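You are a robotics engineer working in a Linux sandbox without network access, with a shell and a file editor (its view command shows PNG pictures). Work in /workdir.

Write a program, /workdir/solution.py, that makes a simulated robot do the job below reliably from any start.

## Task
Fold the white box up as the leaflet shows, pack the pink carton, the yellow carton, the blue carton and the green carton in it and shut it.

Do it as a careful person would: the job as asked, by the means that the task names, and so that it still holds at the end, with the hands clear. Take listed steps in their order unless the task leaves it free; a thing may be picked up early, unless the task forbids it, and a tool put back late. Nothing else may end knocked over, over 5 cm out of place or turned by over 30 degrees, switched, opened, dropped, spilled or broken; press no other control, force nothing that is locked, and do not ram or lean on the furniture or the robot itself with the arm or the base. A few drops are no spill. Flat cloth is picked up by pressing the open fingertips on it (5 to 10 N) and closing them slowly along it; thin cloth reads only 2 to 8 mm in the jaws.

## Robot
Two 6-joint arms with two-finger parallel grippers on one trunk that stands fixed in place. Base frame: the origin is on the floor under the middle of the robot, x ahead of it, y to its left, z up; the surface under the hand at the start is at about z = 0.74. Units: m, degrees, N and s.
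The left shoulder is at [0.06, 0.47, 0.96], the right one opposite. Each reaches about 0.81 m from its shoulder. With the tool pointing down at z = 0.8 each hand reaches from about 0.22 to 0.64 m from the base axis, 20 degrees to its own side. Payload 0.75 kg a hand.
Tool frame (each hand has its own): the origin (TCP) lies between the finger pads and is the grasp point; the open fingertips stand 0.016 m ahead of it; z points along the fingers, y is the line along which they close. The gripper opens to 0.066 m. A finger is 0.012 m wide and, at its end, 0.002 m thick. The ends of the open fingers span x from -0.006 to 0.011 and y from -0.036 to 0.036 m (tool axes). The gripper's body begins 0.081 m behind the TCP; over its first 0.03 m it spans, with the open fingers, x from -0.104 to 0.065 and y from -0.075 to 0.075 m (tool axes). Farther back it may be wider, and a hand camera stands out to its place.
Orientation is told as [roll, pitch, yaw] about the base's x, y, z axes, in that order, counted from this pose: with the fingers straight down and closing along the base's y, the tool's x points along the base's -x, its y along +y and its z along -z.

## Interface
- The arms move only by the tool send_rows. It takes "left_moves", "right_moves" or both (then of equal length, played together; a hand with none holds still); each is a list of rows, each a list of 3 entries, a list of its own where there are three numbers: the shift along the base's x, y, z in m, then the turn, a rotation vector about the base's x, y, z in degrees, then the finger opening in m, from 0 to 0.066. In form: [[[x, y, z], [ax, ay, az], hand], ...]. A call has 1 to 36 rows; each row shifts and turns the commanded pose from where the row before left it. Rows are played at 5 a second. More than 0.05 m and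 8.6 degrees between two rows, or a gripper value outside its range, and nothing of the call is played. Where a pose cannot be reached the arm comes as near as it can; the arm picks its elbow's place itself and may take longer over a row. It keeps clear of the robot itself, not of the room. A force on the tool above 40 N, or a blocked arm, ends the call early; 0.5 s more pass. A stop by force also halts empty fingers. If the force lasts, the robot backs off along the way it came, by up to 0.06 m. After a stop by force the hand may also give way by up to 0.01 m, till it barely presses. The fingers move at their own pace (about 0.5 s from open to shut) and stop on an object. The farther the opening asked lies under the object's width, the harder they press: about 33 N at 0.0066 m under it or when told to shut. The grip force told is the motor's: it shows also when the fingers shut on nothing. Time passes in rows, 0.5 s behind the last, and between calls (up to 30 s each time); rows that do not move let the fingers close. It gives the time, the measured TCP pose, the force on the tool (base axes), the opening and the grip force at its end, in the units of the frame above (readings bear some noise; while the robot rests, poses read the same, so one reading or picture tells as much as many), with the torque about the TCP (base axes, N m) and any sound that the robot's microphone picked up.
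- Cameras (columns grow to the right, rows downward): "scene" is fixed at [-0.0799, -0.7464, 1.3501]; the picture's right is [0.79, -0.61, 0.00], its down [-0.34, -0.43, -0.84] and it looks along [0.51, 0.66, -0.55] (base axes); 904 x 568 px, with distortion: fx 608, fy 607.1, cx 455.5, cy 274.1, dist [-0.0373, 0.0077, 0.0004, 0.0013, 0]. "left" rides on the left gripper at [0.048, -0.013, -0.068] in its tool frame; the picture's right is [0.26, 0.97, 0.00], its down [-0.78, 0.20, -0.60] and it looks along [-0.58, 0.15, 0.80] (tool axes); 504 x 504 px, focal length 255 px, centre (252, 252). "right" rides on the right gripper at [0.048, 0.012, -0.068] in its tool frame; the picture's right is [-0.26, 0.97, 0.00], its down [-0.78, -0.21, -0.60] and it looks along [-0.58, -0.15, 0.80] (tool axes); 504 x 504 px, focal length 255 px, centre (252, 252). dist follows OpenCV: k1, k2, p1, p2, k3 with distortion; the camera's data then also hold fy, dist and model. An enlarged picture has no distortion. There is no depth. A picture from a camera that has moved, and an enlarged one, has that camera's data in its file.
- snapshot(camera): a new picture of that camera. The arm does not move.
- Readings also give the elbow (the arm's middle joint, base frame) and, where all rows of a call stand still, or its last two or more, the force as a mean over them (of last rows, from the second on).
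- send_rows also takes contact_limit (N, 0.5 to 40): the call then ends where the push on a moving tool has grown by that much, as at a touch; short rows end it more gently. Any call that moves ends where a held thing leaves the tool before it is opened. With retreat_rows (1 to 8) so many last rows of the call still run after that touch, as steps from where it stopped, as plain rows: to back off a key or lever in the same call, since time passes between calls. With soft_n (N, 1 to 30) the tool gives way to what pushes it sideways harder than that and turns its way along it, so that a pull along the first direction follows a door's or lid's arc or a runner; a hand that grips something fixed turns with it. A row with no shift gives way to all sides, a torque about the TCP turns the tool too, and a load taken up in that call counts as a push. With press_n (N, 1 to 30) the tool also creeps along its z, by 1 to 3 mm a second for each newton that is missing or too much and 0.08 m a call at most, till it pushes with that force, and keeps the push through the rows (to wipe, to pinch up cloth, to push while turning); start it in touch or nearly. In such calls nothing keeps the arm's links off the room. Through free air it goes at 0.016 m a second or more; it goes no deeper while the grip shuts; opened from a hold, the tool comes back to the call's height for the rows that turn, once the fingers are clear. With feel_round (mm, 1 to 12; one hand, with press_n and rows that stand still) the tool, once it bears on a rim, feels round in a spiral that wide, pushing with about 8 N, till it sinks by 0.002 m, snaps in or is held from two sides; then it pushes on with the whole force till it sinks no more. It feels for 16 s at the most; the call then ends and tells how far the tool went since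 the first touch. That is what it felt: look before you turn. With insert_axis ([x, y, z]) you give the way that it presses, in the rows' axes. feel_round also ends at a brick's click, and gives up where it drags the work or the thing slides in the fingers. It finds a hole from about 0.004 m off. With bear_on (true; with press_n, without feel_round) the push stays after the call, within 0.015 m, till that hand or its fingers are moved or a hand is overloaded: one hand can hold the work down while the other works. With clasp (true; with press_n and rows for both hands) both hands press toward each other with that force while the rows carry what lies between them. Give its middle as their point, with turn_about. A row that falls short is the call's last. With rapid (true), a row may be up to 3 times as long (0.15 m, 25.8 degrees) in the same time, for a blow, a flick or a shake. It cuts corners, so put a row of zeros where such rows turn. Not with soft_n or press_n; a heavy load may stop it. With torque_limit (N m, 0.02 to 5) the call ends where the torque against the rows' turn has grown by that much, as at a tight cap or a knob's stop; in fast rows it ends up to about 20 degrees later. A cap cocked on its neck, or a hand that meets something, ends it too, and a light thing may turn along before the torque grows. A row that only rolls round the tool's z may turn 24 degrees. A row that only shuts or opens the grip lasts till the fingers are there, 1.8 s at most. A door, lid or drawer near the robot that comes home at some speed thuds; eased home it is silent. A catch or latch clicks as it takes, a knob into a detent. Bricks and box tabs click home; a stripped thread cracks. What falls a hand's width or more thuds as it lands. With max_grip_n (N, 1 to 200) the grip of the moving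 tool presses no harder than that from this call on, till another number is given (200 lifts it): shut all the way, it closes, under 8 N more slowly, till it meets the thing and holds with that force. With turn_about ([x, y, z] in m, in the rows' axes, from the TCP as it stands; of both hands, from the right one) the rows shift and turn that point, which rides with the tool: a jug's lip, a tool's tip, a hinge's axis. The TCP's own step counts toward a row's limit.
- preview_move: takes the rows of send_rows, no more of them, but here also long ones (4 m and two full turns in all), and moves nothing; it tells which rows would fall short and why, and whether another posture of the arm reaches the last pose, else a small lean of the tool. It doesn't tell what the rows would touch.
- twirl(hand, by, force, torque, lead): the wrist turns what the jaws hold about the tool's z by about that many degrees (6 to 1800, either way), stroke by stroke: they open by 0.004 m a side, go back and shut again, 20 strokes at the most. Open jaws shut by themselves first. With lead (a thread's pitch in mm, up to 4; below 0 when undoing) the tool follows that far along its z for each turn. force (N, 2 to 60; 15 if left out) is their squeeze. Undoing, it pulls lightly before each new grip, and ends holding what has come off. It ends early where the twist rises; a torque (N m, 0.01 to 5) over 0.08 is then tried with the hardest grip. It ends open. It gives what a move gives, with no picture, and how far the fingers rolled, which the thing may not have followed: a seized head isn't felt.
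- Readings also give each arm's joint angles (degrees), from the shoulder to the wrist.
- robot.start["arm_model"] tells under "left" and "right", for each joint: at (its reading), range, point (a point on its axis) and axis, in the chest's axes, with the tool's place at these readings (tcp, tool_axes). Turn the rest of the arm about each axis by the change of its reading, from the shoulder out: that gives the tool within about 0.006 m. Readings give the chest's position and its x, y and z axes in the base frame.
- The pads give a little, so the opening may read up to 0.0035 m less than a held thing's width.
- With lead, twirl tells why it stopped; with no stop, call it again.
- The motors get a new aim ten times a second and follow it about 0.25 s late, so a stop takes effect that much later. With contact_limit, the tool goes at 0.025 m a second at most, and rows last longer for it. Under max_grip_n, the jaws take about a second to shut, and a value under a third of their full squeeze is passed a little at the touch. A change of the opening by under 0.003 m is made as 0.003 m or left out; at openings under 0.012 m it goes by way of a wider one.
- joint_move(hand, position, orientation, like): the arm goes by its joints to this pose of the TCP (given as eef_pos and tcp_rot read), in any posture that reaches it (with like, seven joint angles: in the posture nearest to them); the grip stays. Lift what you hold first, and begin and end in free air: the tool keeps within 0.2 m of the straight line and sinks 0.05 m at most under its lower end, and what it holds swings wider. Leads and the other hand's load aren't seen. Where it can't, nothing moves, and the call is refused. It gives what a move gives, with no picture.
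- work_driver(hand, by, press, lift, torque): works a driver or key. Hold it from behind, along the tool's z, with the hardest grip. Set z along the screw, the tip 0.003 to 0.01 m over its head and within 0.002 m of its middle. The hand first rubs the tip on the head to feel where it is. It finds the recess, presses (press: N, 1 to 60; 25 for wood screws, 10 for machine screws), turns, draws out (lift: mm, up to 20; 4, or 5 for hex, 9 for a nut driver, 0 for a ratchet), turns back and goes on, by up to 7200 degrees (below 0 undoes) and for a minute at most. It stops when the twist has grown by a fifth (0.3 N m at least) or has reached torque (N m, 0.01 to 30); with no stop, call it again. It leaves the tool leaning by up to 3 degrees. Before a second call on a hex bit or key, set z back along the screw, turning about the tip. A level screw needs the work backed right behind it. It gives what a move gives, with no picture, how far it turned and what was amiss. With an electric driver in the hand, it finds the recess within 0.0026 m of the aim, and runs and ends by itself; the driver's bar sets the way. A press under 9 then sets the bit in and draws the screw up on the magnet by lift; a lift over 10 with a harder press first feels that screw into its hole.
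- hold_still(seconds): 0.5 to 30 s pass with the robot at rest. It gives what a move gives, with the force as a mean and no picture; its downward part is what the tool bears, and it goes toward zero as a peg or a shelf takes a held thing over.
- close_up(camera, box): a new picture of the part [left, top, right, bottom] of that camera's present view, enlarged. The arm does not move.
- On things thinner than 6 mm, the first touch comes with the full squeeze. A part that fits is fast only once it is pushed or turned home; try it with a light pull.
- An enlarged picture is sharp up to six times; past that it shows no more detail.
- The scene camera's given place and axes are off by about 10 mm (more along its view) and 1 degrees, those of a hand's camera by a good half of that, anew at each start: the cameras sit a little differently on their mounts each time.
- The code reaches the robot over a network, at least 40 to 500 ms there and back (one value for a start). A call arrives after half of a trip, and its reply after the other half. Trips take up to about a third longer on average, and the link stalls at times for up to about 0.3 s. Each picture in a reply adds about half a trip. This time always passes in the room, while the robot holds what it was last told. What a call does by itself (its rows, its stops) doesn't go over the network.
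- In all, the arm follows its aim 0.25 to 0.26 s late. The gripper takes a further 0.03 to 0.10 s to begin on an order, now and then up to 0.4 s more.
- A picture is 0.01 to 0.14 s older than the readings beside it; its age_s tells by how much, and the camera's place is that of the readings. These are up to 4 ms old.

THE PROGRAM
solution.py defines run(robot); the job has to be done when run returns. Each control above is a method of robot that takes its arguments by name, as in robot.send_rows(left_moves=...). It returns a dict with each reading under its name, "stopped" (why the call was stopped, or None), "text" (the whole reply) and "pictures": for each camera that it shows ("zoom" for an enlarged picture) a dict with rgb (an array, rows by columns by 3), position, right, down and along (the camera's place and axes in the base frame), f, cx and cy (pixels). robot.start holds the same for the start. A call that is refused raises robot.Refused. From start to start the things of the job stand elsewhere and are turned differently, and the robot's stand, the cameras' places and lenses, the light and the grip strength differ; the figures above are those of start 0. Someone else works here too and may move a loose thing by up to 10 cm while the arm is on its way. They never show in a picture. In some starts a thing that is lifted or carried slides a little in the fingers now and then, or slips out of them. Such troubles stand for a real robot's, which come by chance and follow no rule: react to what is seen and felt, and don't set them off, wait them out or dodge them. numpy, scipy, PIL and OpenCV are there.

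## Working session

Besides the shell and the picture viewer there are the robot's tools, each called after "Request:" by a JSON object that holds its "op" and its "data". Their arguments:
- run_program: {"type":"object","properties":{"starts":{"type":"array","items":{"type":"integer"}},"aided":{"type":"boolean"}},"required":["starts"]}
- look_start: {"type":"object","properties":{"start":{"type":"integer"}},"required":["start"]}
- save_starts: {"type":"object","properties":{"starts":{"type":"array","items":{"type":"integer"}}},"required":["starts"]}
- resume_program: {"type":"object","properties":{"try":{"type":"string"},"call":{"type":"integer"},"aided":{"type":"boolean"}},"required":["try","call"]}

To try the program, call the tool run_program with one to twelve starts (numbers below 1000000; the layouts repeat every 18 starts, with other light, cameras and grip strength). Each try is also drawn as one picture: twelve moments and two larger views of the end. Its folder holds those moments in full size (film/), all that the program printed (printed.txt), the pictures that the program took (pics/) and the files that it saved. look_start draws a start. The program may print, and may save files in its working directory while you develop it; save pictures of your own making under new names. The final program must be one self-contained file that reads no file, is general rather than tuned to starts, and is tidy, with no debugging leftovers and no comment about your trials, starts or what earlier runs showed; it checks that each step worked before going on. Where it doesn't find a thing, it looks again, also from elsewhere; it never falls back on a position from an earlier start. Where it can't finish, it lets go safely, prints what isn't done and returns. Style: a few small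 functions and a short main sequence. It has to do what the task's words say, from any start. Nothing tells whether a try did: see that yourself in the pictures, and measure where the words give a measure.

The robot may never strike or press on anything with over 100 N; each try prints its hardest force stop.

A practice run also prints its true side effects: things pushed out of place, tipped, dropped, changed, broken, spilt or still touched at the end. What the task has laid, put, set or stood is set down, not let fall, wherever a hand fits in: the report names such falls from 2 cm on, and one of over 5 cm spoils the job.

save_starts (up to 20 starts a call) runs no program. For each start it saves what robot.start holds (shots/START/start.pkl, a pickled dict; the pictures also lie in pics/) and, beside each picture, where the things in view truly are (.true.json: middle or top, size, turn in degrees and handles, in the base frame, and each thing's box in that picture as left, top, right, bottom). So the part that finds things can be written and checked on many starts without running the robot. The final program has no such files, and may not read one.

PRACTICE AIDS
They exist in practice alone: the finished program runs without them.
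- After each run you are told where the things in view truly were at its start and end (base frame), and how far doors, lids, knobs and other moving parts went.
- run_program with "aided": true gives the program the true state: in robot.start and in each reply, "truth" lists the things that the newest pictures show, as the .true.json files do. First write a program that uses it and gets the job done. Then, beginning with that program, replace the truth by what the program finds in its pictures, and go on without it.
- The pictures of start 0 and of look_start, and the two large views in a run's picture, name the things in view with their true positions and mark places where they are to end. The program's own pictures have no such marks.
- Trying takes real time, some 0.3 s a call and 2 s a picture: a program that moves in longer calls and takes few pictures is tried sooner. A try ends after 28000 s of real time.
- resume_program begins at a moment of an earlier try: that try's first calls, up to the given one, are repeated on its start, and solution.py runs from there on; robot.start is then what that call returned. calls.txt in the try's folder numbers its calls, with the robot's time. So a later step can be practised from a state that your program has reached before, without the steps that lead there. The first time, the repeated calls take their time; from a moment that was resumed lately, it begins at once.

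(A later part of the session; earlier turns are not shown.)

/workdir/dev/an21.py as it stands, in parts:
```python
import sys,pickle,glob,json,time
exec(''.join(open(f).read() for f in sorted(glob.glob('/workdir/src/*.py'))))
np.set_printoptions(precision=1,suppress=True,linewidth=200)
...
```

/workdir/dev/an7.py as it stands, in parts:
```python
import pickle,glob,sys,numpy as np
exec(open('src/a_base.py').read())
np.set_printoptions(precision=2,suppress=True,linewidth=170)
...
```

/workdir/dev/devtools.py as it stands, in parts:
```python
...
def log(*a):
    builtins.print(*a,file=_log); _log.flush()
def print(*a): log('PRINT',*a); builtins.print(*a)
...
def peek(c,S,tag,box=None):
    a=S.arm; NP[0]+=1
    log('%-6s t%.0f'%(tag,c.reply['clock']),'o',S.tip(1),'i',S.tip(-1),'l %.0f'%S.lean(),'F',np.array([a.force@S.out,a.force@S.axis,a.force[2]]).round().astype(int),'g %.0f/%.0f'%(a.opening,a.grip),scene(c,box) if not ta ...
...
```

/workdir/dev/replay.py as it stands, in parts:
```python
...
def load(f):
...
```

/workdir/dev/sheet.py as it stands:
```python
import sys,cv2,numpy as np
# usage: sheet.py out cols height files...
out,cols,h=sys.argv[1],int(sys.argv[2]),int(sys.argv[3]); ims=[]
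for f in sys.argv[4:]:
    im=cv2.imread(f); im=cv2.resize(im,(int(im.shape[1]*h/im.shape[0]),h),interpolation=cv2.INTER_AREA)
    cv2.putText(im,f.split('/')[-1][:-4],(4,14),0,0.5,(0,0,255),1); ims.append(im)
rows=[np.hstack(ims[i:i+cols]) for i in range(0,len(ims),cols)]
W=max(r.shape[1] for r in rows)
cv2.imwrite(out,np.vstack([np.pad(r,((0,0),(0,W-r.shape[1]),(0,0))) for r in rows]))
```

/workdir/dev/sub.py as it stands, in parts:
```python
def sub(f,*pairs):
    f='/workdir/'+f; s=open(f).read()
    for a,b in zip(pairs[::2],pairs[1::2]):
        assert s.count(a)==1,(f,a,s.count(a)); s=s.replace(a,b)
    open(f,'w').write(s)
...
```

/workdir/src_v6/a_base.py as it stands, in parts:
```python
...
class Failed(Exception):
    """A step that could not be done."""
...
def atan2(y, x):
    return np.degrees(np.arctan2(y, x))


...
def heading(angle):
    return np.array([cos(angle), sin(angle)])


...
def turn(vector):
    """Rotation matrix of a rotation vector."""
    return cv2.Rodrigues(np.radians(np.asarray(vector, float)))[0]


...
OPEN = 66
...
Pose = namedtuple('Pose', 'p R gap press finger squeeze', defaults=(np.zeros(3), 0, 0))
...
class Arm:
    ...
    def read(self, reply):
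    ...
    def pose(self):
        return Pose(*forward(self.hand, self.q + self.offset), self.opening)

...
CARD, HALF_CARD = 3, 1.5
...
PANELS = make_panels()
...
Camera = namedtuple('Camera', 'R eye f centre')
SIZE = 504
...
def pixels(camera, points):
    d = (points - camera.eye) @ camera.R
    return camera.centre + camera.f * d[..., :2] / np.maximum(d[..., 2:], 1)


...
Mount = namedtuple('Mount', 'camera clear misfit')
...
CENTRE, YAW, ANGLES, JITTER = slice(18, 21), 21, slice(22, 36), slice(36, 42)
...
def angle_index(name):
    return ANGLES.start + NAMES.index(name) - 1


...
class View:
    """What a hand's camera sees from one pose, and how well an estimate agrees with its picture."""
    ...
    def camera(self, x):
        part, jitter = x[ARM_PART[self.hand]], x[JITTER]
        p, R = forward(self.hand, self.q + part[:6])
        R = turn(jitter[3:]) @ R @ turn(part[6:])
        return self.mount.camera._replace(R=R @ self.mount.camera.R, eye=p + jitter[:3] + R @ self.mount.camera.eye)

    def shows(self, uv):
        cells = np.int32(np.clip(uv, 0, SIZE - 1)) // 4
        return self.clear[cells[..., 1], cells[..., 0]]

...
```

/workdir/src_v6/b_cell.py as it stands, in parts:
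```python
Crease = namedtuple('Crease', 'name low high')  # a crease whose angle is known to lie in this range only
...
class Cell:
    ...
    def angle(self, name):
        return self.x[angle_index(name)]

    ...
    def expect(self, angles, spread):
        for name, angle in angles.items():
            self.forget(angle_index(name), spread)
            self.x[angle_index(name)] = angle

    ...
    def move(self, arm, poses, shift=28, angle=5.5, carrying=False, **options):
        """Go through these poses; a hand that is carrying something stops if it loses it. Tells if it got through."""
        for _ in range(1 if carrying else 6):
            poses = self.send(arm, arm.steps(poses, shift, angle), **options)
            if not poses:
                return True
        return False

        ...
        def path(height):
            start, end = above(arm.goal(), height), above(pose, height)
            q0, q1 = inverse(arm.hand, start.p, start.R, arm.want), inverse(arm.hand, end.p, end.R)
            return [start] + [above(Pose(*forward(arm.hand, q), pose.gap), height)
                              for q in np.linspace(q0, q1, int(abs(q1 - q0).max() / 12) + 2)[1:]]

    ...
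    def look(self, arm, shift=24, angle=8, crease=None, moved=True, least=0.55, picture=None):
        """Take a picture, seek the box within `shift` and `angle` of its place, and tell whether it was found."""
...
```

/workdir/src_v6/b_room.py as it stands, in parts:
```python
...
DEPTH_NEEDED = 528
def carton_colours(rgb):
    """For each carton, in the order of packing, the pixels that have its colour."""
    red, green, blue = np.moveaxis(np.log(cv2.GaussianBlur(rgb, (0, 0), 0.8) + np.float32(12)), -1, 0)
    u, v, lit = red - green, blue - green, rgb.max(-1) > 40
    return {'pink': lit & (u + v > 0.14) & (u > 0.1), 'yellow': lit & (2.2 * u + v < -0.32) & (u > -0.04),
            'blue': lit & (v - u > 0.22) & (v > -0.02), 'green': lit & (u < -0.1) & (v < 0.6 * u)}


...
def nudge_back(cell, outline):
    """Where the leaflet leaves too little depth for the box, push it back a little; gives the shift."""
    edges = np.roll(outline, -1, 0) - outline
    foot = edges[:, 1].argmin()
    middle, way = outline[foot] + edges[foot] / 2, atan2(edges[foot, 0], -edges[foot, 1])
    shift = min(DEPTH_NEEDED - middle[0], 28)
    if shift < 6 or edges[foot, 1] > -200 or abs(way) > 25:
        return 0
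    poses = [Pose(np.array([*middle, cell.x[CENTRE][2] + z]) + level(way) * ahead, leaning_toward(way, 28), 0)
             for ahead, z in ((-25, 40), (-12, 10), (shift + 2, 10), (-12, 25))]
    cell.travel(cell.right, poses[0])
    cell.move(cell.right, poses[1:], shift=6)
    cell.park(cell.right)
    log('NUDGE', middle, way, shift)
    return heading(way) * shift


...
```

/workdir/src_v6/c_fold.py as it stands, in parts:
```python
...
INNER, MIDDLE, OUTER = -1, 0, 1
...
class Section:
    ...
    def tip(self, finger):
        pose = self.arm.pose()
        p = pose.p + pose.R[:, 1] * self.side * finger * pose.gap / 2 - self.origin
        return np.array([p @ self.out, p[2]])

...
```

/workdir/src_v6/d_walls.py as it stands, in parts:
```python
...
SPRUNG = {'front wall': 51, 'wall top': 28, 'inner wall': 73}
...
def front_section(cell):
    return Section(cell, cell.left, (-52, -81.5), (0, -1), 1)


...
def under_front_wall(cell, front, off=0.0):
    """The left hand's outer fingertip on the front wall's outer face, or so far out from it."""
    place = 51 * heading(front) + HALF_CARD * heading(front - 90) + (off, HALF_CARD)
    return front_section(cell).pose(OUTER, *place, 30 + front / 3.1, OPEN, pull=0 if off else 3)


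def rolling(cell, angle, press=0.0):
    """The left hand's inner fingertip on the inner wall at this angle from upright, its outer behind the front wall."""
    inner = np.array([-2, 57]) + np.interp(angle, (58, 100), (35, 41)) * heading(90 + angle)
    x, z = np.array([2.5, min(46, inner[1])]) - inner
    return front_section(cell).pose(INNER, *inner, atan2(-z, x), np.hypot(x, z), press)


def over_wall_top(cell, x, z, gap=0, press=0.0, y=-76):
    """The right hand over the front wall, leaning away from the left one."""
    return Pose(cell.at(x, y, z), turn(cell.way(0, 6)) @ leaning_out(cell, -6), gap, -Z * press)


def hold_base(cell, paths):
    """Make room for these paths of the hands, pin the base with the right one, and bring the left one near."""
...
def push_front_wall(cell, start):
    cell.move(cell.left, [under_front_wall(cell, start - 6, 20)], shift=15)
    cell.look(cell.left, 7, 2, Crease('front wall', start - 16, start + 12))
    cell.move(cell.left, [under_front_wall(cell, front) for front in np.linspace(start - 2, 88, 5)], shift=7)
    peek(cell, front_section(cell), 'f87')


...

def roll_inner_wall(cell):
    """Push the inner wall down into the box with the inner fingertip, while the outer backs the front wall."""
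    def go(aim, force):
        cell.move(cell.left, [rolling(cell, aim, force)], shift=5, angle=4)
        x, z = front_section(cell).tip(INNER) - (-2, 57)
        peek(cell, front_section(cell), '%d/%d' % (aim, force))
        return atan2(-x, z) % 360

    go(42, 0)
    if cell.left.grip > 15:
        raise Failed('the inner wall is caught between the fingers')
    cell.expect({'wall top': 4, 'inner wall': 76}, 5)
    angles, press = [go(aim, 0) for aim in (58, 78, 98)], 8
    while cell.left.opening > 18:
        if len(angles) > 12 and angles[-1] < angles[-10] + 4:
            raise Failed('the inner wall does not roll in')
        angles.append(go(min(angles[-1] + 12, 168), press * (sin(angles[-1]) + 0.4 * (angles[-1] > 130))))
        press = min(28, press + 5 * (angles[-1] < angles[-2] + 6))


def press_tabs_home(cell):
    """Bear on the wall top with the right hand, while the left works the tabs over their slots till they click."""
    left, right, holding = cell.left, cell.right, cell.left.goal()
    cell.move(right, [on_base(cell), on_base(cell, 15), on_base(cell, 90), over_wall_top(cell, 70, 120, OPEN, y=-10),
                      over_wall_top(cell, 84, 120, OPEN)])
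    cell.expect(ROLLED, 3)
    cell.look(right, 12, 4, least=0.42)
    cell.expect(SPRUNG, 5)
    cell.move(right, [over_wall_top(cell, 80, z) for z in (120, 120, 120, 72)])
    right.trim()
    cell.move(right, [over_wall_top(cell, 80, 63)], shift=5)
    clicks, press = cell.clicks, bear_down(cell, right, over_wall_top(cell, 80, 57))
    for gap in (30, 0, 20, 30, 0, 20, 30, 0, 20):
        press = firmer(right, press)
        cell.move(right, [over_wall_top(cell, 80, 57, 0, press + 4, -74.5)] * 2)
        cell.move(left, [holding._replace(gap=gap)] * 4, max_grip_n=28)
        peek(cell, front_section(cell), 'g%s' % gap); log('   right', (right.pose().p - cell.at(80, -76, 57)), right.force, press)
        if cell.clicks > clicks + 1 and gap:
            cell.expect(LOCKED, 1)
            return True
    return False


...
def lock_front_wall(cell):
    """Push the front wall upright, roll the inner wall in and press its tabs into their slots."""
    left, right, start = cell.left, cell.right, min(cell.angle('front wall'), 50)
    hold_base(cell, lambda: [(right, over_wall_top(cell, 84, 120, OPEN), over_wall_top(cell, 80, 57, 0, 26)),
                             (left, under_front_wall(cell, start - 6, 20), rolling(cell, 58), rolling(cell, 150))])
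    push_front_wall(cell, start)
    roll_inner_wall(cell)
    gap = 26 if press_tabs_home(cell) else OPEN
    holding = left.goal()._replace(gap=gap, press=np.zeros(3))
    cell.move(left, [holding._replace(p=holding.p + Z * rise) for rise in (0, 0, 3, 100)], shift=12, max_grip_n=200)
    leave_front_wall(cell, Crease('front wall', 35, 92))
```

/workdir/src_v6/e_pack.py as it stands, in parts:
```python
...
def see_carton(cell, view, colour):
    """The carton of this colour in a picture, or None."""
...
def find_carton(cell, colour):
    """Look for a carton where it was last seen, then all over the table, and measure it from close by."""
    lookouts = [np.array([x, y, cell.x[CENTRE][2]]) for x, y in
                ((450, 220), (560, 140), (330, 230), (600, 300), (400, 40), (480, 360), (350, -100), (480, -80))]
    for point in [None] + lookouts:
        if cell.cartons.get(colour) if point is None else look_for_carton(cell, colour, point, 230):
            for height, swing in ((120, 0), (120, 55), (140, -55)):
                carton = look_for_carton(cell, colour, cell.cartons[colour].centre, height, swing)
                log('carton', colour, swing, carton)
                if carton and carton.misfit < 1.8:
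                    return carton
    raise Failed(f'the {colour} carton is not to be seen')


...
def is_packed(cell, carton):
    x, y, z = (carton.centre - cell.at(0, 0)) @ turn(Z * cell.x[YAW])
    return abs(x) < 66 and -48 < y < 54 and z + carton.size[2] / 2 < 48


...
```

```bash
cd /workdir && python3 dev/sheet.py pics/s.png 3 420 runs/084_start18/look069.jpg runs/084_start18/look072.jpg runs/084_start24/look065.jpg runs/084_start29/look067.jpg runs/084_start29/look068.jpg runs/084_start29/look071.jpg; sed -n '/^look59/,/^look72/p' runs/084_start29/log.txt | sed -E 's/\b(lbe|lfe|ls|rbe|rfe|rs|bw|rlw|llw|l|lf)=[-0-9.]+ ?//g; s/\[ ?[0-9]+ +-?[0-9]+ +7[0-9]+\].*//' | cut -c1-150 | awk 'NR<=62 || /^look|PRINT|f87/' | head -80
```

```text
look59 l t759 ok 0.65/91 [310.8 -98.1 739.8 187.9] err [ 0.8 -1.1] -1 | fw=42 wt=-1 iw=59 | true fw=42.0 iw=57.7 wt=1.2
f87    t763 o [ 2.4 52.2] i [-32.6 108.2] l 58 F [4 1 1] g 66/0 fw=89.5 iw=57.7 wt=1.2 
42/0   t766 o [ 0.8 47.4] i [-27.   84.3] l 53 F [3 0 1] g 46/0 fw=90.4 iw=57.7 wt=1.2 
58/0   t768 o [ 2.4 46. ] i [-32.3  76.2] l 41 F [3 1 1] g 46/0 
78/0   t770 o [ 1.1 48.9] i [-40.7  68.1] l 25 F [4 2 3] g 46/0 
98/0   t772 o [ 0.7 50.3] i [-44.7  56.2] l 7 F [3 1 1] g 46/0 
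103/7  t774 o [ 3.7 46. ] i [-42.3  47.8] l 2 F [4 1 3] g 46/0 fw=89.9 iw=104.4 wt=7.9 
114/7  t776 o [ 1.3 44. ] i [-41.6  44.4] l 1 F [5 2 6] g 43/0 
119/12 t777 o [ 0.6 39.7] i [-39.4  40. ] l 0 F [-2 -2 10] g 40/1 
126/11 t779 o [-0.2 37.5] i [-37.6  37.8] l 1 F [-2 -1  6] g 37/0 
130/15 t780 o [ 0.4 34.1] i [-37.   34.5] l 1 F [-3 -2 11] g 37/1 fw=89.7 iw=115.2 wt=17.9 
134/19 t782 o [ 0.6 27.3] i [-33.5  27.5] l 0 F [-5 -2 10] g 34/1 
145/25 t784 o [-0.1 21.4] i [-29.4  21.6] l 0 F [-7 -2 11] g 29/3 
154/23 t785 o [ 1.3 14.8] i [-22.   14.7] l -0 F [-7 -3  7] g 23/4 
166/19 t786 o [1.8 3.9] i [-13.6   3.8] l -1 F [-13  -4   5] g 15/4 fw=90.5 iw=122.8 wt=50.9 
look60 r t790 ok 0.94/176 [308.7 -99.3 739.8 189.2] err [-0.3 -5.3] 0 | fw=90 wt=45 iw=125 | true fw=90.5 iw=122.3 wt=51.6
   STOP t793  ["row 5 (row 5: the arm would meet the robot's body; short by 0.003 m and 0.0 degrees)"] r [218.2 -35.3 816.2] [ 0.6 -0.4  1.7]
PRINT Trying again: the right hand cannot get where it is needed.
look61 r t810 ok 0.69/324 [310.  -81.  739.8 185.7] err [-1. -5.] -0 | fw=53 wt=27 iw=71 | true fw=51.1 iw=72.4 wt=27.9
LOCK_FRONT_WALL t810 
look62 l t825 ok 0.78/28 [314.8 -78.9 739.8 185.1] err [ 3.8 -2.9] -1 | fw=53 wt=27 iw=71 | true fw=51.1 iw=72.3 wt=27.9
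look63 l t828 ok 0.67/53 [313.9 -77.7 739.8 184.9] err [ 2.9 -1.7] -1 | fw=51 wt=28 iw=72 | true fw=51.1 iw=72.3 wt=27.9
f87    t833 o [ 2.8 52.9] i [-32. 109.] l 58 F [4 1 0] g 66/0 fw=89.6 iw=72.3 wt=27.9 
42/0   t835 o [-1.  55.4] i [-27.5  92. ] l 54 F [11  7 16] g 45/0 
58/0   t837 o [-1.  55.9] i [-35.2  86.5] l 42 F [ 6  4 12] g 46/0 
78/0   t839 o [-2.  55.8] i [-43.7  75.7] l 26 F [5 4 9] g 46/0 fw=91.6 iw=68.2 wt=26.7 
98/0   t841 o [ 0.1 54.8] i [-46.1  60.9] l 7 F [5 4 7] g 47/0 
96/7   t842 o [ 1.5 54.4] i [-44.7  61. ] l 8 F [-1  0 10] g 47/0 
96/12  t844 o [ 2.3 54.7] i [-43.8  61.6] l 8 F [ 0  1 12] g 47/1 
95/17  t845 o [ 2.7 54.6] i [-43.3  61.7] l 9 F [ 1  2 26] g 47/0 fw=86.5 iw=69.7 wt=26.7 
95/22  t846 o [ 3.2 54.6] i [-42.6  61.9] l 9 F [ 3  2 25] g 46/0 
95/27  t848 o [ 4.  54.4] i [-42.   61.9] l 9 F [ 2  2 33] g 47/0 
95/27  t849 o [ 3.6 54.4] i [-42.1  61.9] l 9 F [ 2  2 33] g 46/0 
95/27  t850 o [ 3.6 54.4] i [-42.1  61.9] l 9 F [ 2  1 33] g 46/0 fw=85.3 iw=71.1 wt=26.7 
95/27  t851 o [ 3.7 54.4] i [-42.   61.9] l 9 F [ 2  2 32] g 46/0 
95/27  t853 o [ 3.8 54.4] i [-41.9  61.9] l 9 F [ 3  2 32] g 46/0 
95/27  t854 o [ 3.9 54.4] i [-41.8  61.9] l 9 F [ 2  2 33] g 46/0 
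PRINT Trying again: the inner wall does not roll in.
look64 r t871 ok 0.82/276 [308.9 -80.5 739.8 185.4] err [ 0.9 -3.5] -1 | fw=60 wt=9 iw=82 | true fw=52.1 iw=72.3 wt=28.1
LOCK_FRONT_WALL t871 
SLIDE_BOX t871 [308.9 -80.5 185.4] -> [340. -80. 188.] 
look65 r t878 ok 0.79/108 [309.8 -79.6 739.8 185.5] err [ 1.8 -2.6] -0 | fw=60 wt=10 iw=83 | true fw=52.1 iw=72.3 wt=28.1
look66 r t890 ok 0.80/304 [341.  -79.8 739.8 187.7] err [ 1.  -3.8] -0 | fw=61 wt=9 iw=82 | true iw=72.2 wt=28.1
look67 l t904 ok 0.76/25 [342.8 -75.2 739.8 187.8] err [1.8 0.8] -0 | fw=60 wt=10 iw=82 | true fw=51.9 iw=72.2 wt=28.1
look68 l t908 ok 0.63/49 [342.3 -76.6 739.8 187.8] err [ 1.3 -0.6] -0 | fw=54 wt=10 iw=83 | true fw=51.9 iw=72.2 wt=28.1
f87    t912 o [ 2.8 52.6] i [-32.  108.8] l 58 F [4 2 2] g 66/0 fw=87.8 iw=72.2 wt=28.1 
42/0   t914 o [-1.9 55.6] i [-28.3  92.2] l 54 F [ 7  4 11] g 45/0 
58/0   t916 o [-2.1 56. ] i [-35.7  86.5] l 42 F [ 5  3 10] g 45/0 
78/0   t918 o [-3.2 55.9] i [-44.5  75.6] l 25 F [ 5  3 10] g 46/0 
98/0   t920 o [-1.6 54.8] i [-47.4  61. ] l 8 F [5 3 8] g 46/0 fw=88.6 iw=69.5 wt=27.0 
97/7   t922 o [ 0.9 54.8] i [-44.8  61.2] l 8 F [-1 -1 10] g 46/0 
96/12  t923 o [ 1.6 54.5] i [-44.1  61.5] l 9 F [-1  0 12] g 46/0 
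95/17  t924 o [ 1.7 54.4] i [-44.   61.7] l 9 F [ 1  1 24] g 46/1 
95/22  t925 o [ 1.7 54.7] i [-43.6  62.2] l 9 F [ 1  1 28] g 46/0 fw=85.2 iw=69.8 wt=27.0 
94/27  t927 o [ 2.1 54.6] i [-43.2  62.4] l 10 F [ 1  2 32] g 46/0 
94/27  t928 o [ 2.5 54.5] i [-42.8  62.3] l 10 F [ 2  1 32] g 46/0 
94/27  t929 o [ 2.6 54.5] i [-42.7  62.3] l 10 F [ 2  1 32] g 46/0 
94/27  t930 o [ 2.7 54.5] i [-42.6  62.3] l 10 F [ 2  1 32] g 46/0 fw=84.4 iw=69.9 wt=27.0 
94/27  t932 o [ 2.8 54.5] i [-42.5  62.3] l 10 F [ 3  2 30] g 46/0 
94/27  t933 o [ 2.9 54.4] i [-42.4  62.2] l 10 F [ 2  1 31] g 46/0 
PRINT Trying again: the inner wall does not roll in.
look69 r t951 ok 0.69/319 [339.4 -80.9 739.8 188. ] err [ 1.4 -4.9] -0 | fw=46 wt=2 iw=74 | true fw=52.2 iw=72.3 wt=28.1
look70 l t962 ok 0.46/48 [342.2 -87.9 739.8 187.9] err [  4.2 -11.9] -0 | fw=48 wt=1 iw=73 | true fw=52.2 iw=72.3 wt=28.1
look71 l t966 ok 0.59/49 [342.7 -88.  739.8 187.7] err [  4.7 -12. ] -0 | fw=48 wt=1 iw=73 | true fw=52.2 iw=72.3 wt=28.1
f87    t970 o [ 9.6 48.5] i [-25.8 104.2] l 58 F [11  2  3] g 66/0 fw=92.1 iw=68.2 wt=26.8 
look72 r t1005 ok 0.94/181 [339.4 -86.9 739.8 187.6] err [-0.6 -4.9] -0 | fw=90 wt=45 iw=125 | true fw=90.4 iw=120.5 wt=52.4
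```

View /workdir/pics/s.png

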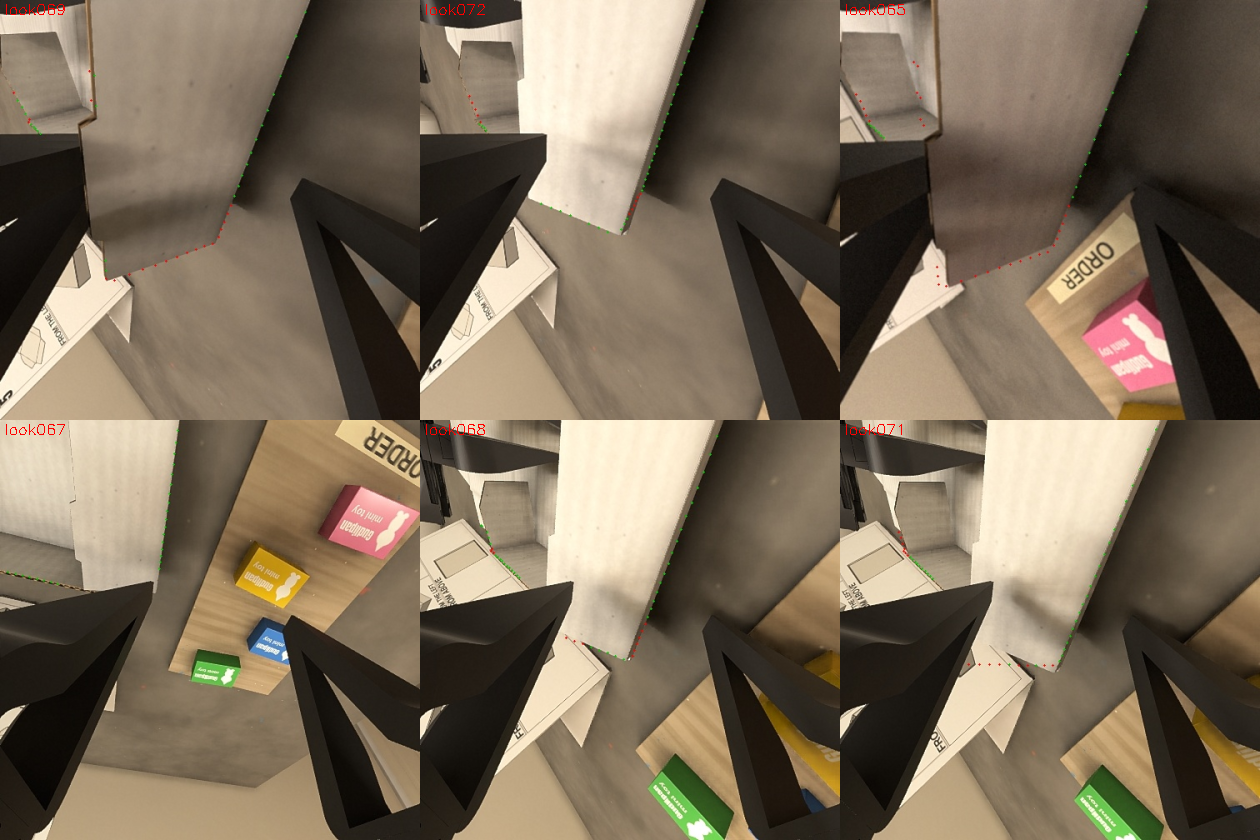

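```bash
cd /workdir && grep -H NUDGE runs/0[678]*/log.txt | cut -c1-90 | head -30; echo; sed -n '/PACK.*yellow/,/PACK.*blue/p' runs/084_start23/log.txt | sed -E 's/\| true.*//; s/np.float64//g; s/Carton//; s/array//g; s/([0-9]\.[0-9])[0-9]+/\1/g' | cut -c1-170 | head -40; echo; sed -n '/^look13/,/^look20/p' runs/084_start18/log.txt | cut -c1-190 | head -20
```

```text
runs/079_start9/log.txt:NUDGE [ 514. -276.] 4.548042409125415 14.0
runs/080_start9/log.txt:NUDGE [ 514. -250.] 4.807953963030471 14.0
runs/081_start1/log.txt:NUDGE [ 510. -242.] 1.8476102659945959 18.0
runs/083_start28/log.txt:NUDGE [ 520. -268.] 7.815293546766876 8.0
runs/083_start32/log.txt:NUDGE [ 508. -244.] -2.5448043798130953 20.0
runs/084_start25/log.txt:NUDGE [ 498. -242.] 0.5672664098579344 28

PACK t1360 yellow
carton yellow 0 (centre=([607.3, 130.8, 757.2]), yaw=(-21.8), size=([56, 38, 22]), misfit=(1.1))
grip t1369 [602.5 131.4 753.1] [-1.2 -0.9 -1.2] [-0.8 -0.2  3.1] g 37.2/6 (([598., 141., 760.]), -21.0)
down t1376 [326.1 -87.9 751.5] [-1.6  0.4 -0.7] [0.2 1.7 0.3] g 37.2/7 (([326., -84., 757.]), -74.0)
carton yellow 0 None
carton yellow 55 (centre=([319.3, -79.4, 774.2]), yaw=(110.3), size=([38, 22, 56]), misfit=(2.2))
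carton yellow -55 (centre=([328.8, -90.3, 757.2]), yaw=(104.8), size=([56, 38, 22]), misfit=(3.1))
carton yellow 0 None
carton yellow 55 (centre=([319.4, -79.8, 774.2]), yaw=(110.8), size=([38, 22, 56]), misfit=(2.2))
carton yellow -55 (centre=([321.1, -75.5, 774.2]), yaw=(85.8), size=([38, 22, 56]), misfit=(3.1))
PRINT Trying again: the yellow carton is not to be seen.
look139 r t1423 ok 0.7/278 [358.2 -48.1 740.2 195.2] err [ 3.2 -6.1] -1 | fw=91 wt=89 iw=91 lf=70 ls=90 lfe=90 lbe=88 llw=100 rs=89 rfe=89 rbe=89 rlw=94 
carton yellow 0 None
carton yellow 55 (centre=([328.6, -90.4, 757.2]), yaw=(113.0), size=([56, 38, 22]), misfit=(2.0))
carton yellow -55 (centre=([326.1, -89.6, 757.2]), yaw=(98.2), size=([56, 38, 22]), misfit=(2.8))
carton yellow 0 None
carton yellow 55 (centre=([319. , -79.7, 774.2]), yaw=(109.9), size=([38, 22, 56]), misfit=(2.1))
carton yellow -55 (centre=([327.8, -89.4, 757.2]), yaw=(110.8), size=([56, 38, 22]), misfit=(3.1))
PRINT Trying again: the yellow carton is not to be seen.
look154 r t1476 ok 0.7/278 [358.3 -48.2 740.2 195.3] err [ 3.3 -6.2] -1 | fw=90 wt=89 iw=91 lf=70 ls=90 lfe=90 lbe=88 llw=100 rs=88 rfe=89 rbe=90 rlw=93 
PACK t1476 blue
```

```bash
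cd /workdir && cat > dev/an46.py <<'E'
import sys,pickle,cv2,numpy as np
src=''.join(open('/workdir/src/'+f).read() for f in ('a_base.py','b_cell.py','b_room.py','c_fold.py','d_walls.py','e_pack.py'))
exec(src)
d=sys.argv[1]; ims=[]
for n in map(int,sys.argv[3:]):
    L=pickle.load(open('%s/look%03d.pkl'%(d,n),'rb')); rgb=cv2.imdecode(L['png'],1)
    m=carton_colours(rgb)[sys.argv[2]]; im=rgb[...,::-1].copy()
    cv2.drawContours(im,cv2.findContours(np.uint8(m),cv2.RETR_LIST,cv2.CHAIN_APPROX_NONE)[0],-1,(255,0,0),1)
    cv2.putText(im,str(n),(5,20),0,.7,(0,0,255),2); ims.append(im)
cv2.imwrite('/workdir/pics/s.png',np.hstack(ims))
E
python3 dev/an46.py runs/084_start23 yellow 140 141 142; grep -n "^look1[0-9] \|^look[0-9] \|SLIDE\|FOLD\|^P[0-9]\|peel\|PRINT" runs/084_start18/log.txt | sed -n 6,26p | cut -c1-170
```

```text
6:look9 l t40 ok 0.95/293 [ 427.5 -203.7  740.4  155.1] err [-4.5 -3.7] -1 |  | true 
7:look10 l t43 ok 0.92/277 [ 427.7 -203.8  740.5  155.1] err [-4.3 -3.8] -1 |  | true 
8:look11 l t47 ok 0.93/140 [ 427.1 -202.9  740.6  155.2] err [-4.9 -2.9] -1 |  | true 
9:look12 l t49 ok 0.94/141 [ 426.8 -202.6  740.6  155.3] err [-5.2 -2.6] -1 |  | true 
10:FOLD_FLAP t60 left side
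11:look15 r t63 ok 0.91/90 [ 427.9 -200.8  740.7  155.3] err [-4.1 -0.8] -1 |  | true 
12:P34    t67 0 -1 o [54.9 -0.9] i [-10.9   2.3] l 2.8 F [ 2  3 23] g 65.8/0
13:peel   t71   o [30.4 41.1] i [-7.6  3.5] l -44.7 F [ 6  5 21] g 53.4/7
14:look16 r t82 ok 0.77/140 [ 421.5 -202.1  740.7  154.9] err [-5.5 -2.1] -0 | ls=-6 | true ls=24.5
15:look17 r t86 FAIL 0.38/91 [ 426.9 -203.2  740.6  155.1] err [-0.1 -3.2] 0 | ls=-5 | true ls=24.5
16:PRINT Trying again: the box is not where it was.
17:look18 r t96 ok 0.93/128 [ 421.6 -202.1  740.7  155. ] err [-5.4 -2.1] 0 | ls=24 | true ls=24.5
18:SLIDE_BOX t96 [ 421.6 -202.1  155. ] -> [ 390. -200.  156.] drag
19:look19 r t105 ok 0.80/107 [ 422.4 -200.3  740.8  154.9] err [-4.6 -0.3] -0 | ls=23 | true ls=24.5
21:SLIDE_BOX t113 [ 401.3 -201.   154.5] -> [ 400. -170.  156.] drag
24:SLIDE_BOX t124 [ 406.2 -179.5  155.6] -> [ 410. -170.  156.] drag
28:P38    t146 0 -1 o [53.4 -0.9] i [-12.2   2.1] l 2.6 F [ 0  3 25] g 65.7/0
29:peel   t150   o [22.2 35.1] i [-10.2   3.1] l -44.6 F [ 3  3 21] g 45.5/2
32:P38    t171 0 -1 o [43.5 -1.1] i [-22.2   1.9] l 2.6 F [ 0  0 25] g 65.8/0
37:P34    t200 0 -1 o [21.2 -0.9] i [-44.1   2.1] l 2.6 F [ 0  0 22] g 65.4/0
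40:FOLD_FLAP t217 right side
```

View /workdir/pics/s.png

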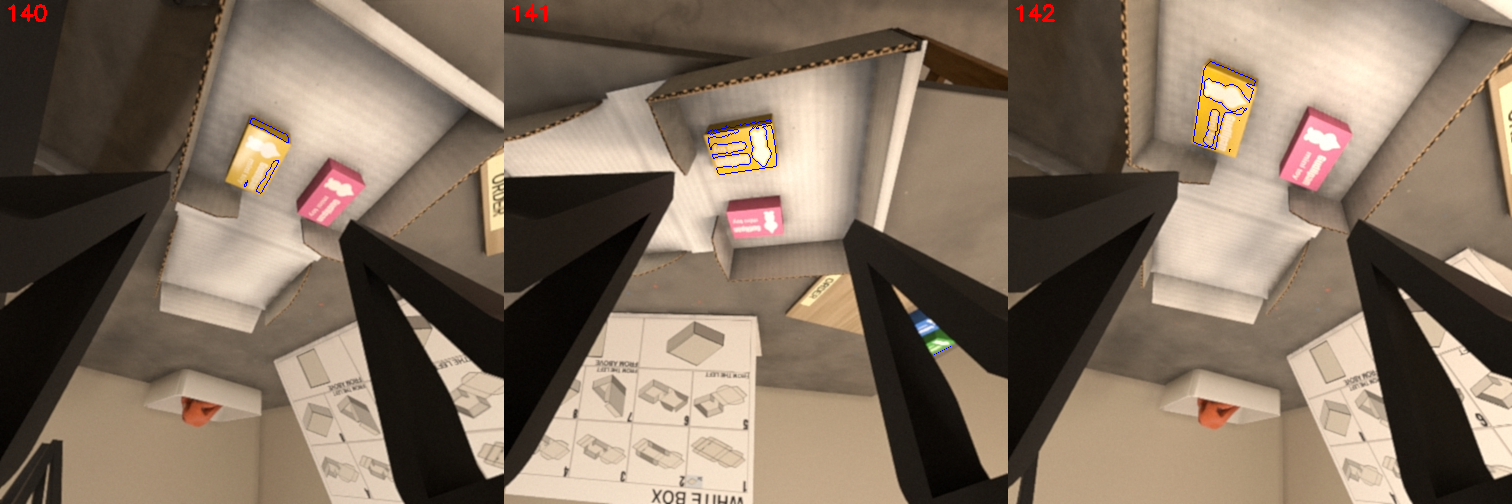

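```bash
cd /workdir && cat > dev/an47.py <<'E'
import sys,pickle,cv2,numpy as np,glob,os
src=''.join(open('/workdir/src/'+f).read() for f in ('a_base.py','b_cell.py','b_room.py','c_fold.py','d_walls.py','e_pack.py'))
exec(src)
np.set_printoptions(precision=1,suppress=True,linewidth=170)
class C: pass
def mk(th,k=2.2):
    def f(rgb):
        red, green, blue = np.moveaxis(np.log(cv2.GaussianBlur(rgb, (0, 0), 0.8) + np.float32(12)), -1, 0)
        u, v, lit = red - green, blue - green, rgb.max(-1) > 40
        strict=lit & (2.2 * u + v < -0.32) & (u > -0.04); loose=lit & (k * u + v < th) & (u > -0.04)
        return {'yellow': loose if th<-.3 else loose & (cv2.dilate(np.uint8(cv2.morphologyEx(np.uint8(strict),cv2.MORPH_OPEN,np.ones((3,3)))),np.ones((61,61)))>0) if HY else loose}
    return f
rows=[]
for d in sorted(glob.glob('runs/08[134]_start*')):
    for p in sorted(glob.glob(d+'/look*.pkl')):
        L=pickle.load(open(p,'rb'))
        if L['hand']!='left' or 'after' in L or not L['truth'] or L['x'][angle_index('lid flap')]<30: continue
        t=[t for t in L['truth'] if t['name']=='yellow carton']
        if not t: continue
        m=Mount(Camera(*L['mount'][0]),np.unpackbits(L['mount'][1]).reshape(504,504)>0,0)
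        v=View('left',L['q'],m,L['x'],Pose(*L['other']),{'rgb':cv2.imdecode(L['png'],1)})
        c=C(); c.x=L['x']; true=np.array(t[0]['centre'])*1e3; cam=v.camera(c.x); uv=pixels(cam,true)
        if np.linalg.norm(cam.eye-true)>260 or not all(v.shows(pixels(cam,true+o)) for o in ([25,25,0],[-25,25,0],[25,-25,0],[-25,-25,0])): continue
        r=[]
        for th,HY in ((-.32,0),(-.24,0),(-.18,0),(-.12,0),(-.18,1),(-.12,1)):
            carton_colours=mk(th); k=see_carton(c,v,'yellow')
            r.append((k.misfit,np.linalg.norm((k.centre-true)[:2]),k.size[2]!=22) if k else (9,99,1))
        rows.append((d[5:],true[2]<757,np.array(r)))
for d in sorted({r[0] for r in rows}):
    for inb in (0,1):
        R=np.array([r[2] for r in rows if r[0]==d and r[1]==inb])
        if len(R): print(d,'box' if inb else 'brd',len(R),'good',(R[:,:,0]<1.8).sum(0),'med',np.median(R[:,:,0],0),'tall',R[:,:,2].sum(0).astype(int))
E
export OMP_NUM_THREADS=1 OPENBLAS_NUM_THREADS=1; timeout 550 python3 dev/an47.py | head -40
```

```text
081_start1 brd 2 good [1 2 2 2 2 2] med [1.4 1.  0.7 0.5 0.7 0.5] tall [0 0 0 0 0 0]
081_start1 box 3 good [1 3 3 3 3 3] med [4.1 1.2 1.1 1.  1.1 1. ] tall [0 0 0 0 0 0]
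081_start17 brd 2 good [2 2 2 2 2 2] med [0.9 0.7 0.5 0.5 0.5 0.5] tall [0 0 0 0 0 0]
081_start17 box 2 good [2 2 2 1 2 1] med [1.5 1.4 1.4 5.1 1.4 5.1] tall [0 0 0 1 0 1]
081_start2 brd 1 good [1 1 1 1 1 1] med [1.1 0.8 0.7 0.6 0.7 0.6] tall [0 0 0 0 0 0]
081_start2 box 2 good [2 2 2 1 2 1] med [1.3 1.2 1.1 3.3 1.1 3.3] tall [0 0 0 1 0 1]
081_start4 brd 1 good [1 1 1 1 1 1] med [0.5 0.5 0.5 0.7 0.5 0.7] tall [0 0 0 0 0 0]
081_start4 box 5 good [3 5 5 5 5 5] med [1.6 1.3 1.2 1.1 1.2 1.1] tall [1 0 0 0 0 0]
083_start21 brd 2 good [2 2 2 2 2 2] med [0.9 0.8 0.6 0.5 0.6 0.5] tall [0 0 0 0 0 0]
083_start21 box 2 good [2 2 2 1 2 1] med [1.4 1.3 1.2 5.1 1.2 5.1] tall [0 0 0 1 0 1]
083_start26 brd 2 good [1 2 2 2 2 2] med [1.7 1.  0.8 0.6 0.8 0.6] tall [0 0 0 0 0 0]
083_start26 box 3 good [1 2 2 2 2 2] med [3.4 1.5 1.4 1.3 1.4 1.3] tall [0 0 0 1 0 1]
083_start28 brd 1 good [1 1 1 1 1 1] med [0.7 0.5 0.4 0.3 0.4 0.3] tall [0 0 0 0 0 0]
083_start28 box 3 good [1 2 2 2 2 2] med [2.4 1.4 1.4 1.2 1.4 1.2] tall [1 0 1 1 1 1]
083_start29 brd 2 good [2 2 2 2 2 2] med [0.8 0.5 0.5 0.5 0.5 0.5] tall [0 0 0 0 0 0]
083_start29 box 2 good [2 2 2 2 2 2] med [1.4 1.2 1.1 1.1 1.1 1.1] tall [0 0 0 0 0 0]
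083_start31 brd 2 good [2 2 2 2 2 2] med [1.  0.8 0.8 0.7 0.8 0.7] tall [0 0 0 0 0 0]
083_start31 box 3 good [1 1 2 2 2 2] med [2.6 2.4 1.5 1.4 1.5 1.4] tall [1 0 0 0 0 0]
083_start32 brd 3 good [2 3 3 3 3 3] med [0.9 0.8 0.7 0.5 0.7 0.5] tall [0 0 0 0 0 0]
083_start32 box 2 good [1 2 2 2 2 2] med [3.5 1.4 1.4 1.3 1.4 1.3] tall [0 0 0 0 0 0]
083_start34 brd 2 good [1 1 1 2 1 2] med [1.8 1.5 1.4 1.1 1.4 1.1] tall [0 0 0 0 0 0]
083_start34 box 3 good [1 3 3 3 3 3] med [1.8 1.4 1.3 1.2 1.3 1.2] tall [1 0 0 0 0 0]
084_start18 brd 3 good [2 2 3 3 3 3] med [0.9 0.7 0.6 0.6 0.6 0.6] tall [0 0 0 0 0 0]
084_start18 box 1 good [1 1 1 1 1 1] med [1.4 1.2 1.1 1.  1.1 1. ] tall [0 0 0 0 0 0]
084_start23 brd 2 good [2 2 2 2 2 2] med [1.2 1.  0.9 0.8 0.9 0.8] tall [0 0 0 0 0 0]
084_start23 box 13 good [ 0  5 11 13 11 13] med [3.2 1.8 1.6 1.4 1.6 1.5] tall [9 4 2 0 2 0]
084_start24 brd 3 good [2 3 3 3 3 3] med [0.9 0.8 0.6 0.5 0.6 0.5] tall [0 0 0 0 0 0]
084_start24 box 5 good [1 4 5 5 5 5] med [2.  1.5 1.4 1.3 1.4 1.3] tall [1 0 0 0 0 0]
084_start25 brd 1 good [1 1 1 1 1 1] med [1.1 0.6 0.3 0.5 0.3 0.5] tall [0 0 0 0 0 0]
084_start25 box 2 good [2 2 2 2 2 2] med [1.4 1.3 1.2 1.1 1.2 1.1] tall [0 0 0 0 0 0]
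084_start29 brd 4 good [4 4 4 4 4 4] med [0.8 0.6 0.5 0.5 0.5 0.5] tall [0 0 0 0 0 0]
084_start29 box 2 good [2 2 1 1 1 1] med [1.4 1.1 5.  5.  5.  5. ] tall [0 0 1 1 1 1]
084_start30 brd 1 good [1 1 1 1 1 1] med [0.9 0.8 0.7 0.5 0.7 0.5] tall [0 0 0 0 0 0]
084_start30 box 4 good [2 2 2 4 2 4] med [3.3 1.9 1.7 1.4 1.7 1.4] tall [2 0 0 0 0 0]
```

```bash
cd /workdir && cat > /tmp/ed3.py <<'E'
import sys; sys.path.insert(0,'dev')
from sub import *
f='src/d_walls.py'
sub(f,"""    place = 51 * heading(front) + HALF_CARD * heading(front - 90) + (off, HALF_CARD)
""","""    reach = 50 - cell.angle('wall top') / 4.5
    place = reach * heading(front) + HALF_CARD * heading(front - 90) + (off, HALF_CARD)
""",
"""    cell.look(cell.left, 7, 2, Crease('front wall', start - 16, start + 12))
""","",
"np.linspace(start - 2, 88, 5)","np.linspace(start - 2, 90, 5)",
"""def rolling(cell, angle, press=0.0):""","""def rolling(section, angle, press=0.0, off=0.0):""",
"""    x, z = np.array([2.5, min(46, inner[1])]) - inner
    return front_section(cell).pose(INNER, *inner, atan2(-z, x), np.hypot(x, z), press)
""","""    x, z = np.array([2.5, min(46, inner[1])]) - inner
    return section.pose(INNER, *inner + (off, 0), atan2(-z, x), np.hypot(x, z), press)
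""",
"""    def go(aim, force):
        cell.move(cell.left, [rolling(cell, aim, force)], shift=5, angle=4)
        x, z = front_section(cell).tip(INNER) - (-2, 57)
        peek(cell, front_section(cell), '%d/%d' % (aim, force))
        return atan2(-x, z) % 360

    go(42, 0)
    if cell.left.grip > 15:
        raise Failed('the inner wall is caught between the fingers')
    cell.expect({'wall top': 4, 'inner wall': 76}, 5)
    angles, press = [go(aim, 0) for aim in (58, 78, 98)], 8
""","""    def go(aim, force):
        cell.move(cell.left, [rolling(section, aim, force)], shift=5, angle=4)
        x, z = section.tip(INNER) - (-2, 57)
        peek(cell, section, '%d/%d' % (aim, force))
        return atan2(-x, z) % 360

    section = feel_front_wall(cell)
    cell.expect({'inner wall': 74}, 5)
    angles, press = [go(aim, 0) for aim in (42, 58, 78, 98)], 8
""",
"""        press = min(28, press + 5 * (angles[-1] < angles[-2] + 6))
""","""        press = min(28, press + 5 * (angles[-1] < angles[-2] + 6))
    cell.expect(SPRUNG, 5)
""",
"""def roll_inner_wall(cell):""",'''def feel_front_wall(cell):
    """Press the front wall against the sides with the outer fingertip; gives the section through it as it is felt."""
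    section = front_section(cell)
    cell.move(cell.left, [rolling(section, 42, off=off)._replace(p=rolling(section, 42, off=off).p - Z * 3)
                          for off in (8, -11, -11)], shift=4, angle=4)
    peek(cell, section, 'felt')
    if cell.left.grip > 15:
        raise Failed('the inner wall is caught between the fingers')
    section.origin += section.out * section.tip(OUTER)[0]
    return section


def roll_inner_wall(cell):''',
"""over_wall_top(cell, 70, 120, OPEN, y=-10),
                      over_wall_top(cell, 84, 120, OPEN)])""","""over_wall_top(cell, 75, 120, OPEN, y=-10),
                      over_wall_top(cell, 86, 115, OPEN, y=-40)])""",
"""    cell.move(right, [over_wall_top(cell, 80, z) for z in (120, 120, 120, 72)])
""","""    cell.move(right, [over_wall_top(cell, 86, 115, y=-40)] * 3 + [over_wall_top(cell, 80, 72)])
""",
"""    hold_base(cell, lambda: [(right, over_wall_top(cell, 84, 120, OPEN), over_wall_top(cell, 80, 57, 0, 26)),
                             (left, under_front_wall(cell, start - 6, 20), rolling(cell, 58), rolling(cell, 150))])
""","""    hold_base(cell, lambda: [(right, over_wall_top(cell, 86, 115, OPEN, y=-40), over_wall_top(cell, 80, 57, 30, 26)),
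                             (left, under_front_wall(cell, start - 6, 20),
                              *(rolling(front_section(cell), angle) for angle in (42, 150)))])
""")
sub(f,"""    cell.move(cell.left, [rolling(section, 42, off=off)._replace(p=rolling(section, 42, off=off).p - Z * 3)
                          for off in (8, -11, -11)], shift=4, angle=4)
""","""    cell.move(cell.left, [rolling(section, 42, off=(off, -3)) for off in (8, -11, -11)], shift=4, angle=4)
""","press=0.0, off=0.0):\n    \"\"\"The left hand's inner","press=0.0, off=(0, 0)):\n    \"\"\"The left hand's inner","*inner + (off, 0),","*inner + off,")
sub('src/b_room.py',"2.2 * u + v < -0.32","2.2 * u + v < -0.22","shift = min(DEPTH_NEEDED - middle[0], 28)","shift = min(DEPTH_NEEDED - middle[0], 24)",
 "if shift < 6 or","if shift < 8 or","(shift + 2, 10)","(shift - 2, 10)")
sub('src/e_pack.py',"if carton and carton.misfit < 1.8:","if carton and (carton.misfit < 1.8 or is_packed(cell, carton)):")
E
python3 /tmp/ed3.py; cat > dev/an48.py <<'E'
import sys,pickle,cv2,numpy as np,glob,os
src=''.join(open('/workdir/src/'+f).read() for f in ('a_base.py','b_cell.py','b_room.py','c_fold.py','d_walls.py','e_pack.py'))
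exec(src)
for d in sorted(glob.glob('runs/08[134]_start*')):
    out=[]
    for p in sorted(glob.glob(d+'/look*.pkl')):
        L=pickle.load(open(p,'rb'))
        if L['hand']!='right' or 'after' in L or L['x'][angle_index('lid')]<30: continue
        m=Mount(Camera(*L['mount'][0]),np.unpackbits(L['mount'][1]).reshape(504,504)>0,0)
        v=View('right',L['q'],m,L['x'],Pose(*L['other']),{'rgb':cv2.imdecode(L['png'],1)}); x=L['x']
        corners = pixels(v.camera(x), np.array([x[CENTRE]+turn(Z*x[YAW])@(a, b, 25) for a, b in PANELS['base'].outline]))
        inside = cv2.fillPoly(np.zeros((SIZE, SIZE), np.uint8), [np.int32(corners)], 1) & m.clear
        out.append([int((k & inside).sum()) for k in carton_colours(v.rgb).values()])
    print(d[5:],out)
E
export OMP_NUM_THREADS=1 OPENBLAS_NUM_THREADS=1; python3 dev/an48.py; cat dev/replay.py | head -30
```

```text
081_start1 [[0, 0, 0, 571]]
081_start17 [[0, 100, 0, 1313]]
081_start2 [[1204, 1302, 887, 1546], [0, 37, 0, 1058]]
081_start4 [[1505, 1272, 1370, 1399]]
083_start21 [[0, 0, 0, 541]]
083_start24 []
083_start26 [[0, 0, 31483, 0]]
083_start28 [[0, 138, 0, 1581]]
083_start29 [[0, 1408, 0, 1890], [1220, 1404, 952, 1597], [0, 24, 0, 799]]
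083_start31 [[1205, 1131, 994, 1600], [0, 0, 0, 1250]]
083_start32 [[0, 18, 0, 975]]
083_start34 [[1449, 1214, 1335, 1304], [0, 0, 0, 112]]
084_start18 [[0, 20, 0, 1108]]
084_start23 [[0, 0, 0, 662]]
084_start24 [[0, 7, 0, 1614]]
084_start25 [[0, 0, 0, 445]]
084_start29 [[0, 25, 0, 763]]
084_start30 [[0, 182, 0, 1143]]
"""replay.py rundir [first last]: run the saved looks through the present vision"""
import sys,pickle,glob,time,os
exec(''.join(open(f).read() for f in sorted(glob.glob('/workdir/src/*.py'))))
np.set_printoptions(precision=1,suppress=True,linewidth=200)
def short(n): return ''.join(w[0] for w in n.split())
FAR=Pose(np.array([0,2000,2000.]),np.eye(3),66)
def load(f):
    d=pickle.load(open(f,'rb'))
    m=d['mount']; d['mnt']=mount=Mount(Camera(*m[0]),np.unpackbits(m[1]).reshape(504,504)>0,m[2])
    o=d.get('other',FAR); o=Pose(*o) if len(o)>2 else Pose(*o,66)
    d['view']=View(d['hand'],d['q'],mount,d['x'],o,{'rgb':cv2.imdecode(d['png'],1)})
    d['T']={t['name'].replace('white box ',''):t for t in d['truth'] or []}
    if 'creases' in d['k']: cr=d['k'].pop('creases'); d['k']['crease']=cr[0] if cr else None
    if len(d['a'])>2:
        cr=d['a'][2]; d['k']['crease']=(cr[0] if isinstance(cr[0],tuple) else cr) if cr else None; d['a']=d['a'][:2]
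    if d['k'].get('crease'): d['k']['crease']=Crease(*d['k']['crease'])
    return d
def draw(view,x,exp,found,name):
    im=view.rgb[...,::-1].copy(); uv=pixels(view.camera(x),rim_points(*place_panels(x[CENTRE],x[YAW],x[ANGLES]),slice(None)))
    for i in exp: cv2.circle(im,tuple(np.int32(uv[i]+.5).tolist()),1,(0,200,0) if i in found else (0,0,255),-1)
    cv2.imwrite(name,im)
def errors(c,d):
    x=c.fit.x; t=d['T'].get('white box')
    e=np.r_[x[18:20]-np.array(t['centre'][:2])*1e3,wrap(x[YAW]-t['yaw'])] if t else np.zeros(3)
    return e,{short(n):(round(v),round(d['T'][n]['now'])) for n,v in zip(NAMES[1:],x[ANGLES]) if 'now' in d['T'].get(n,{}) and abs(v-d['T'][n]['now'])>4}
def report(n,ok,c,d,t0):
    f=c.fit
    print(n,'ok' if ok else 'FAIL','%d/%d %.2f'%(len(f.found),len(f.expected),f.share),*errors(c,d),'%.1fs'%(time.time()-t0))
    os.makedirs('/workdir/pics/rp',exist_ok=True); draw(c.sight,f.x,f.expected,f.found,'/workdir/pics/rp/%s.jpg'%n)
def cell_of(d):
```

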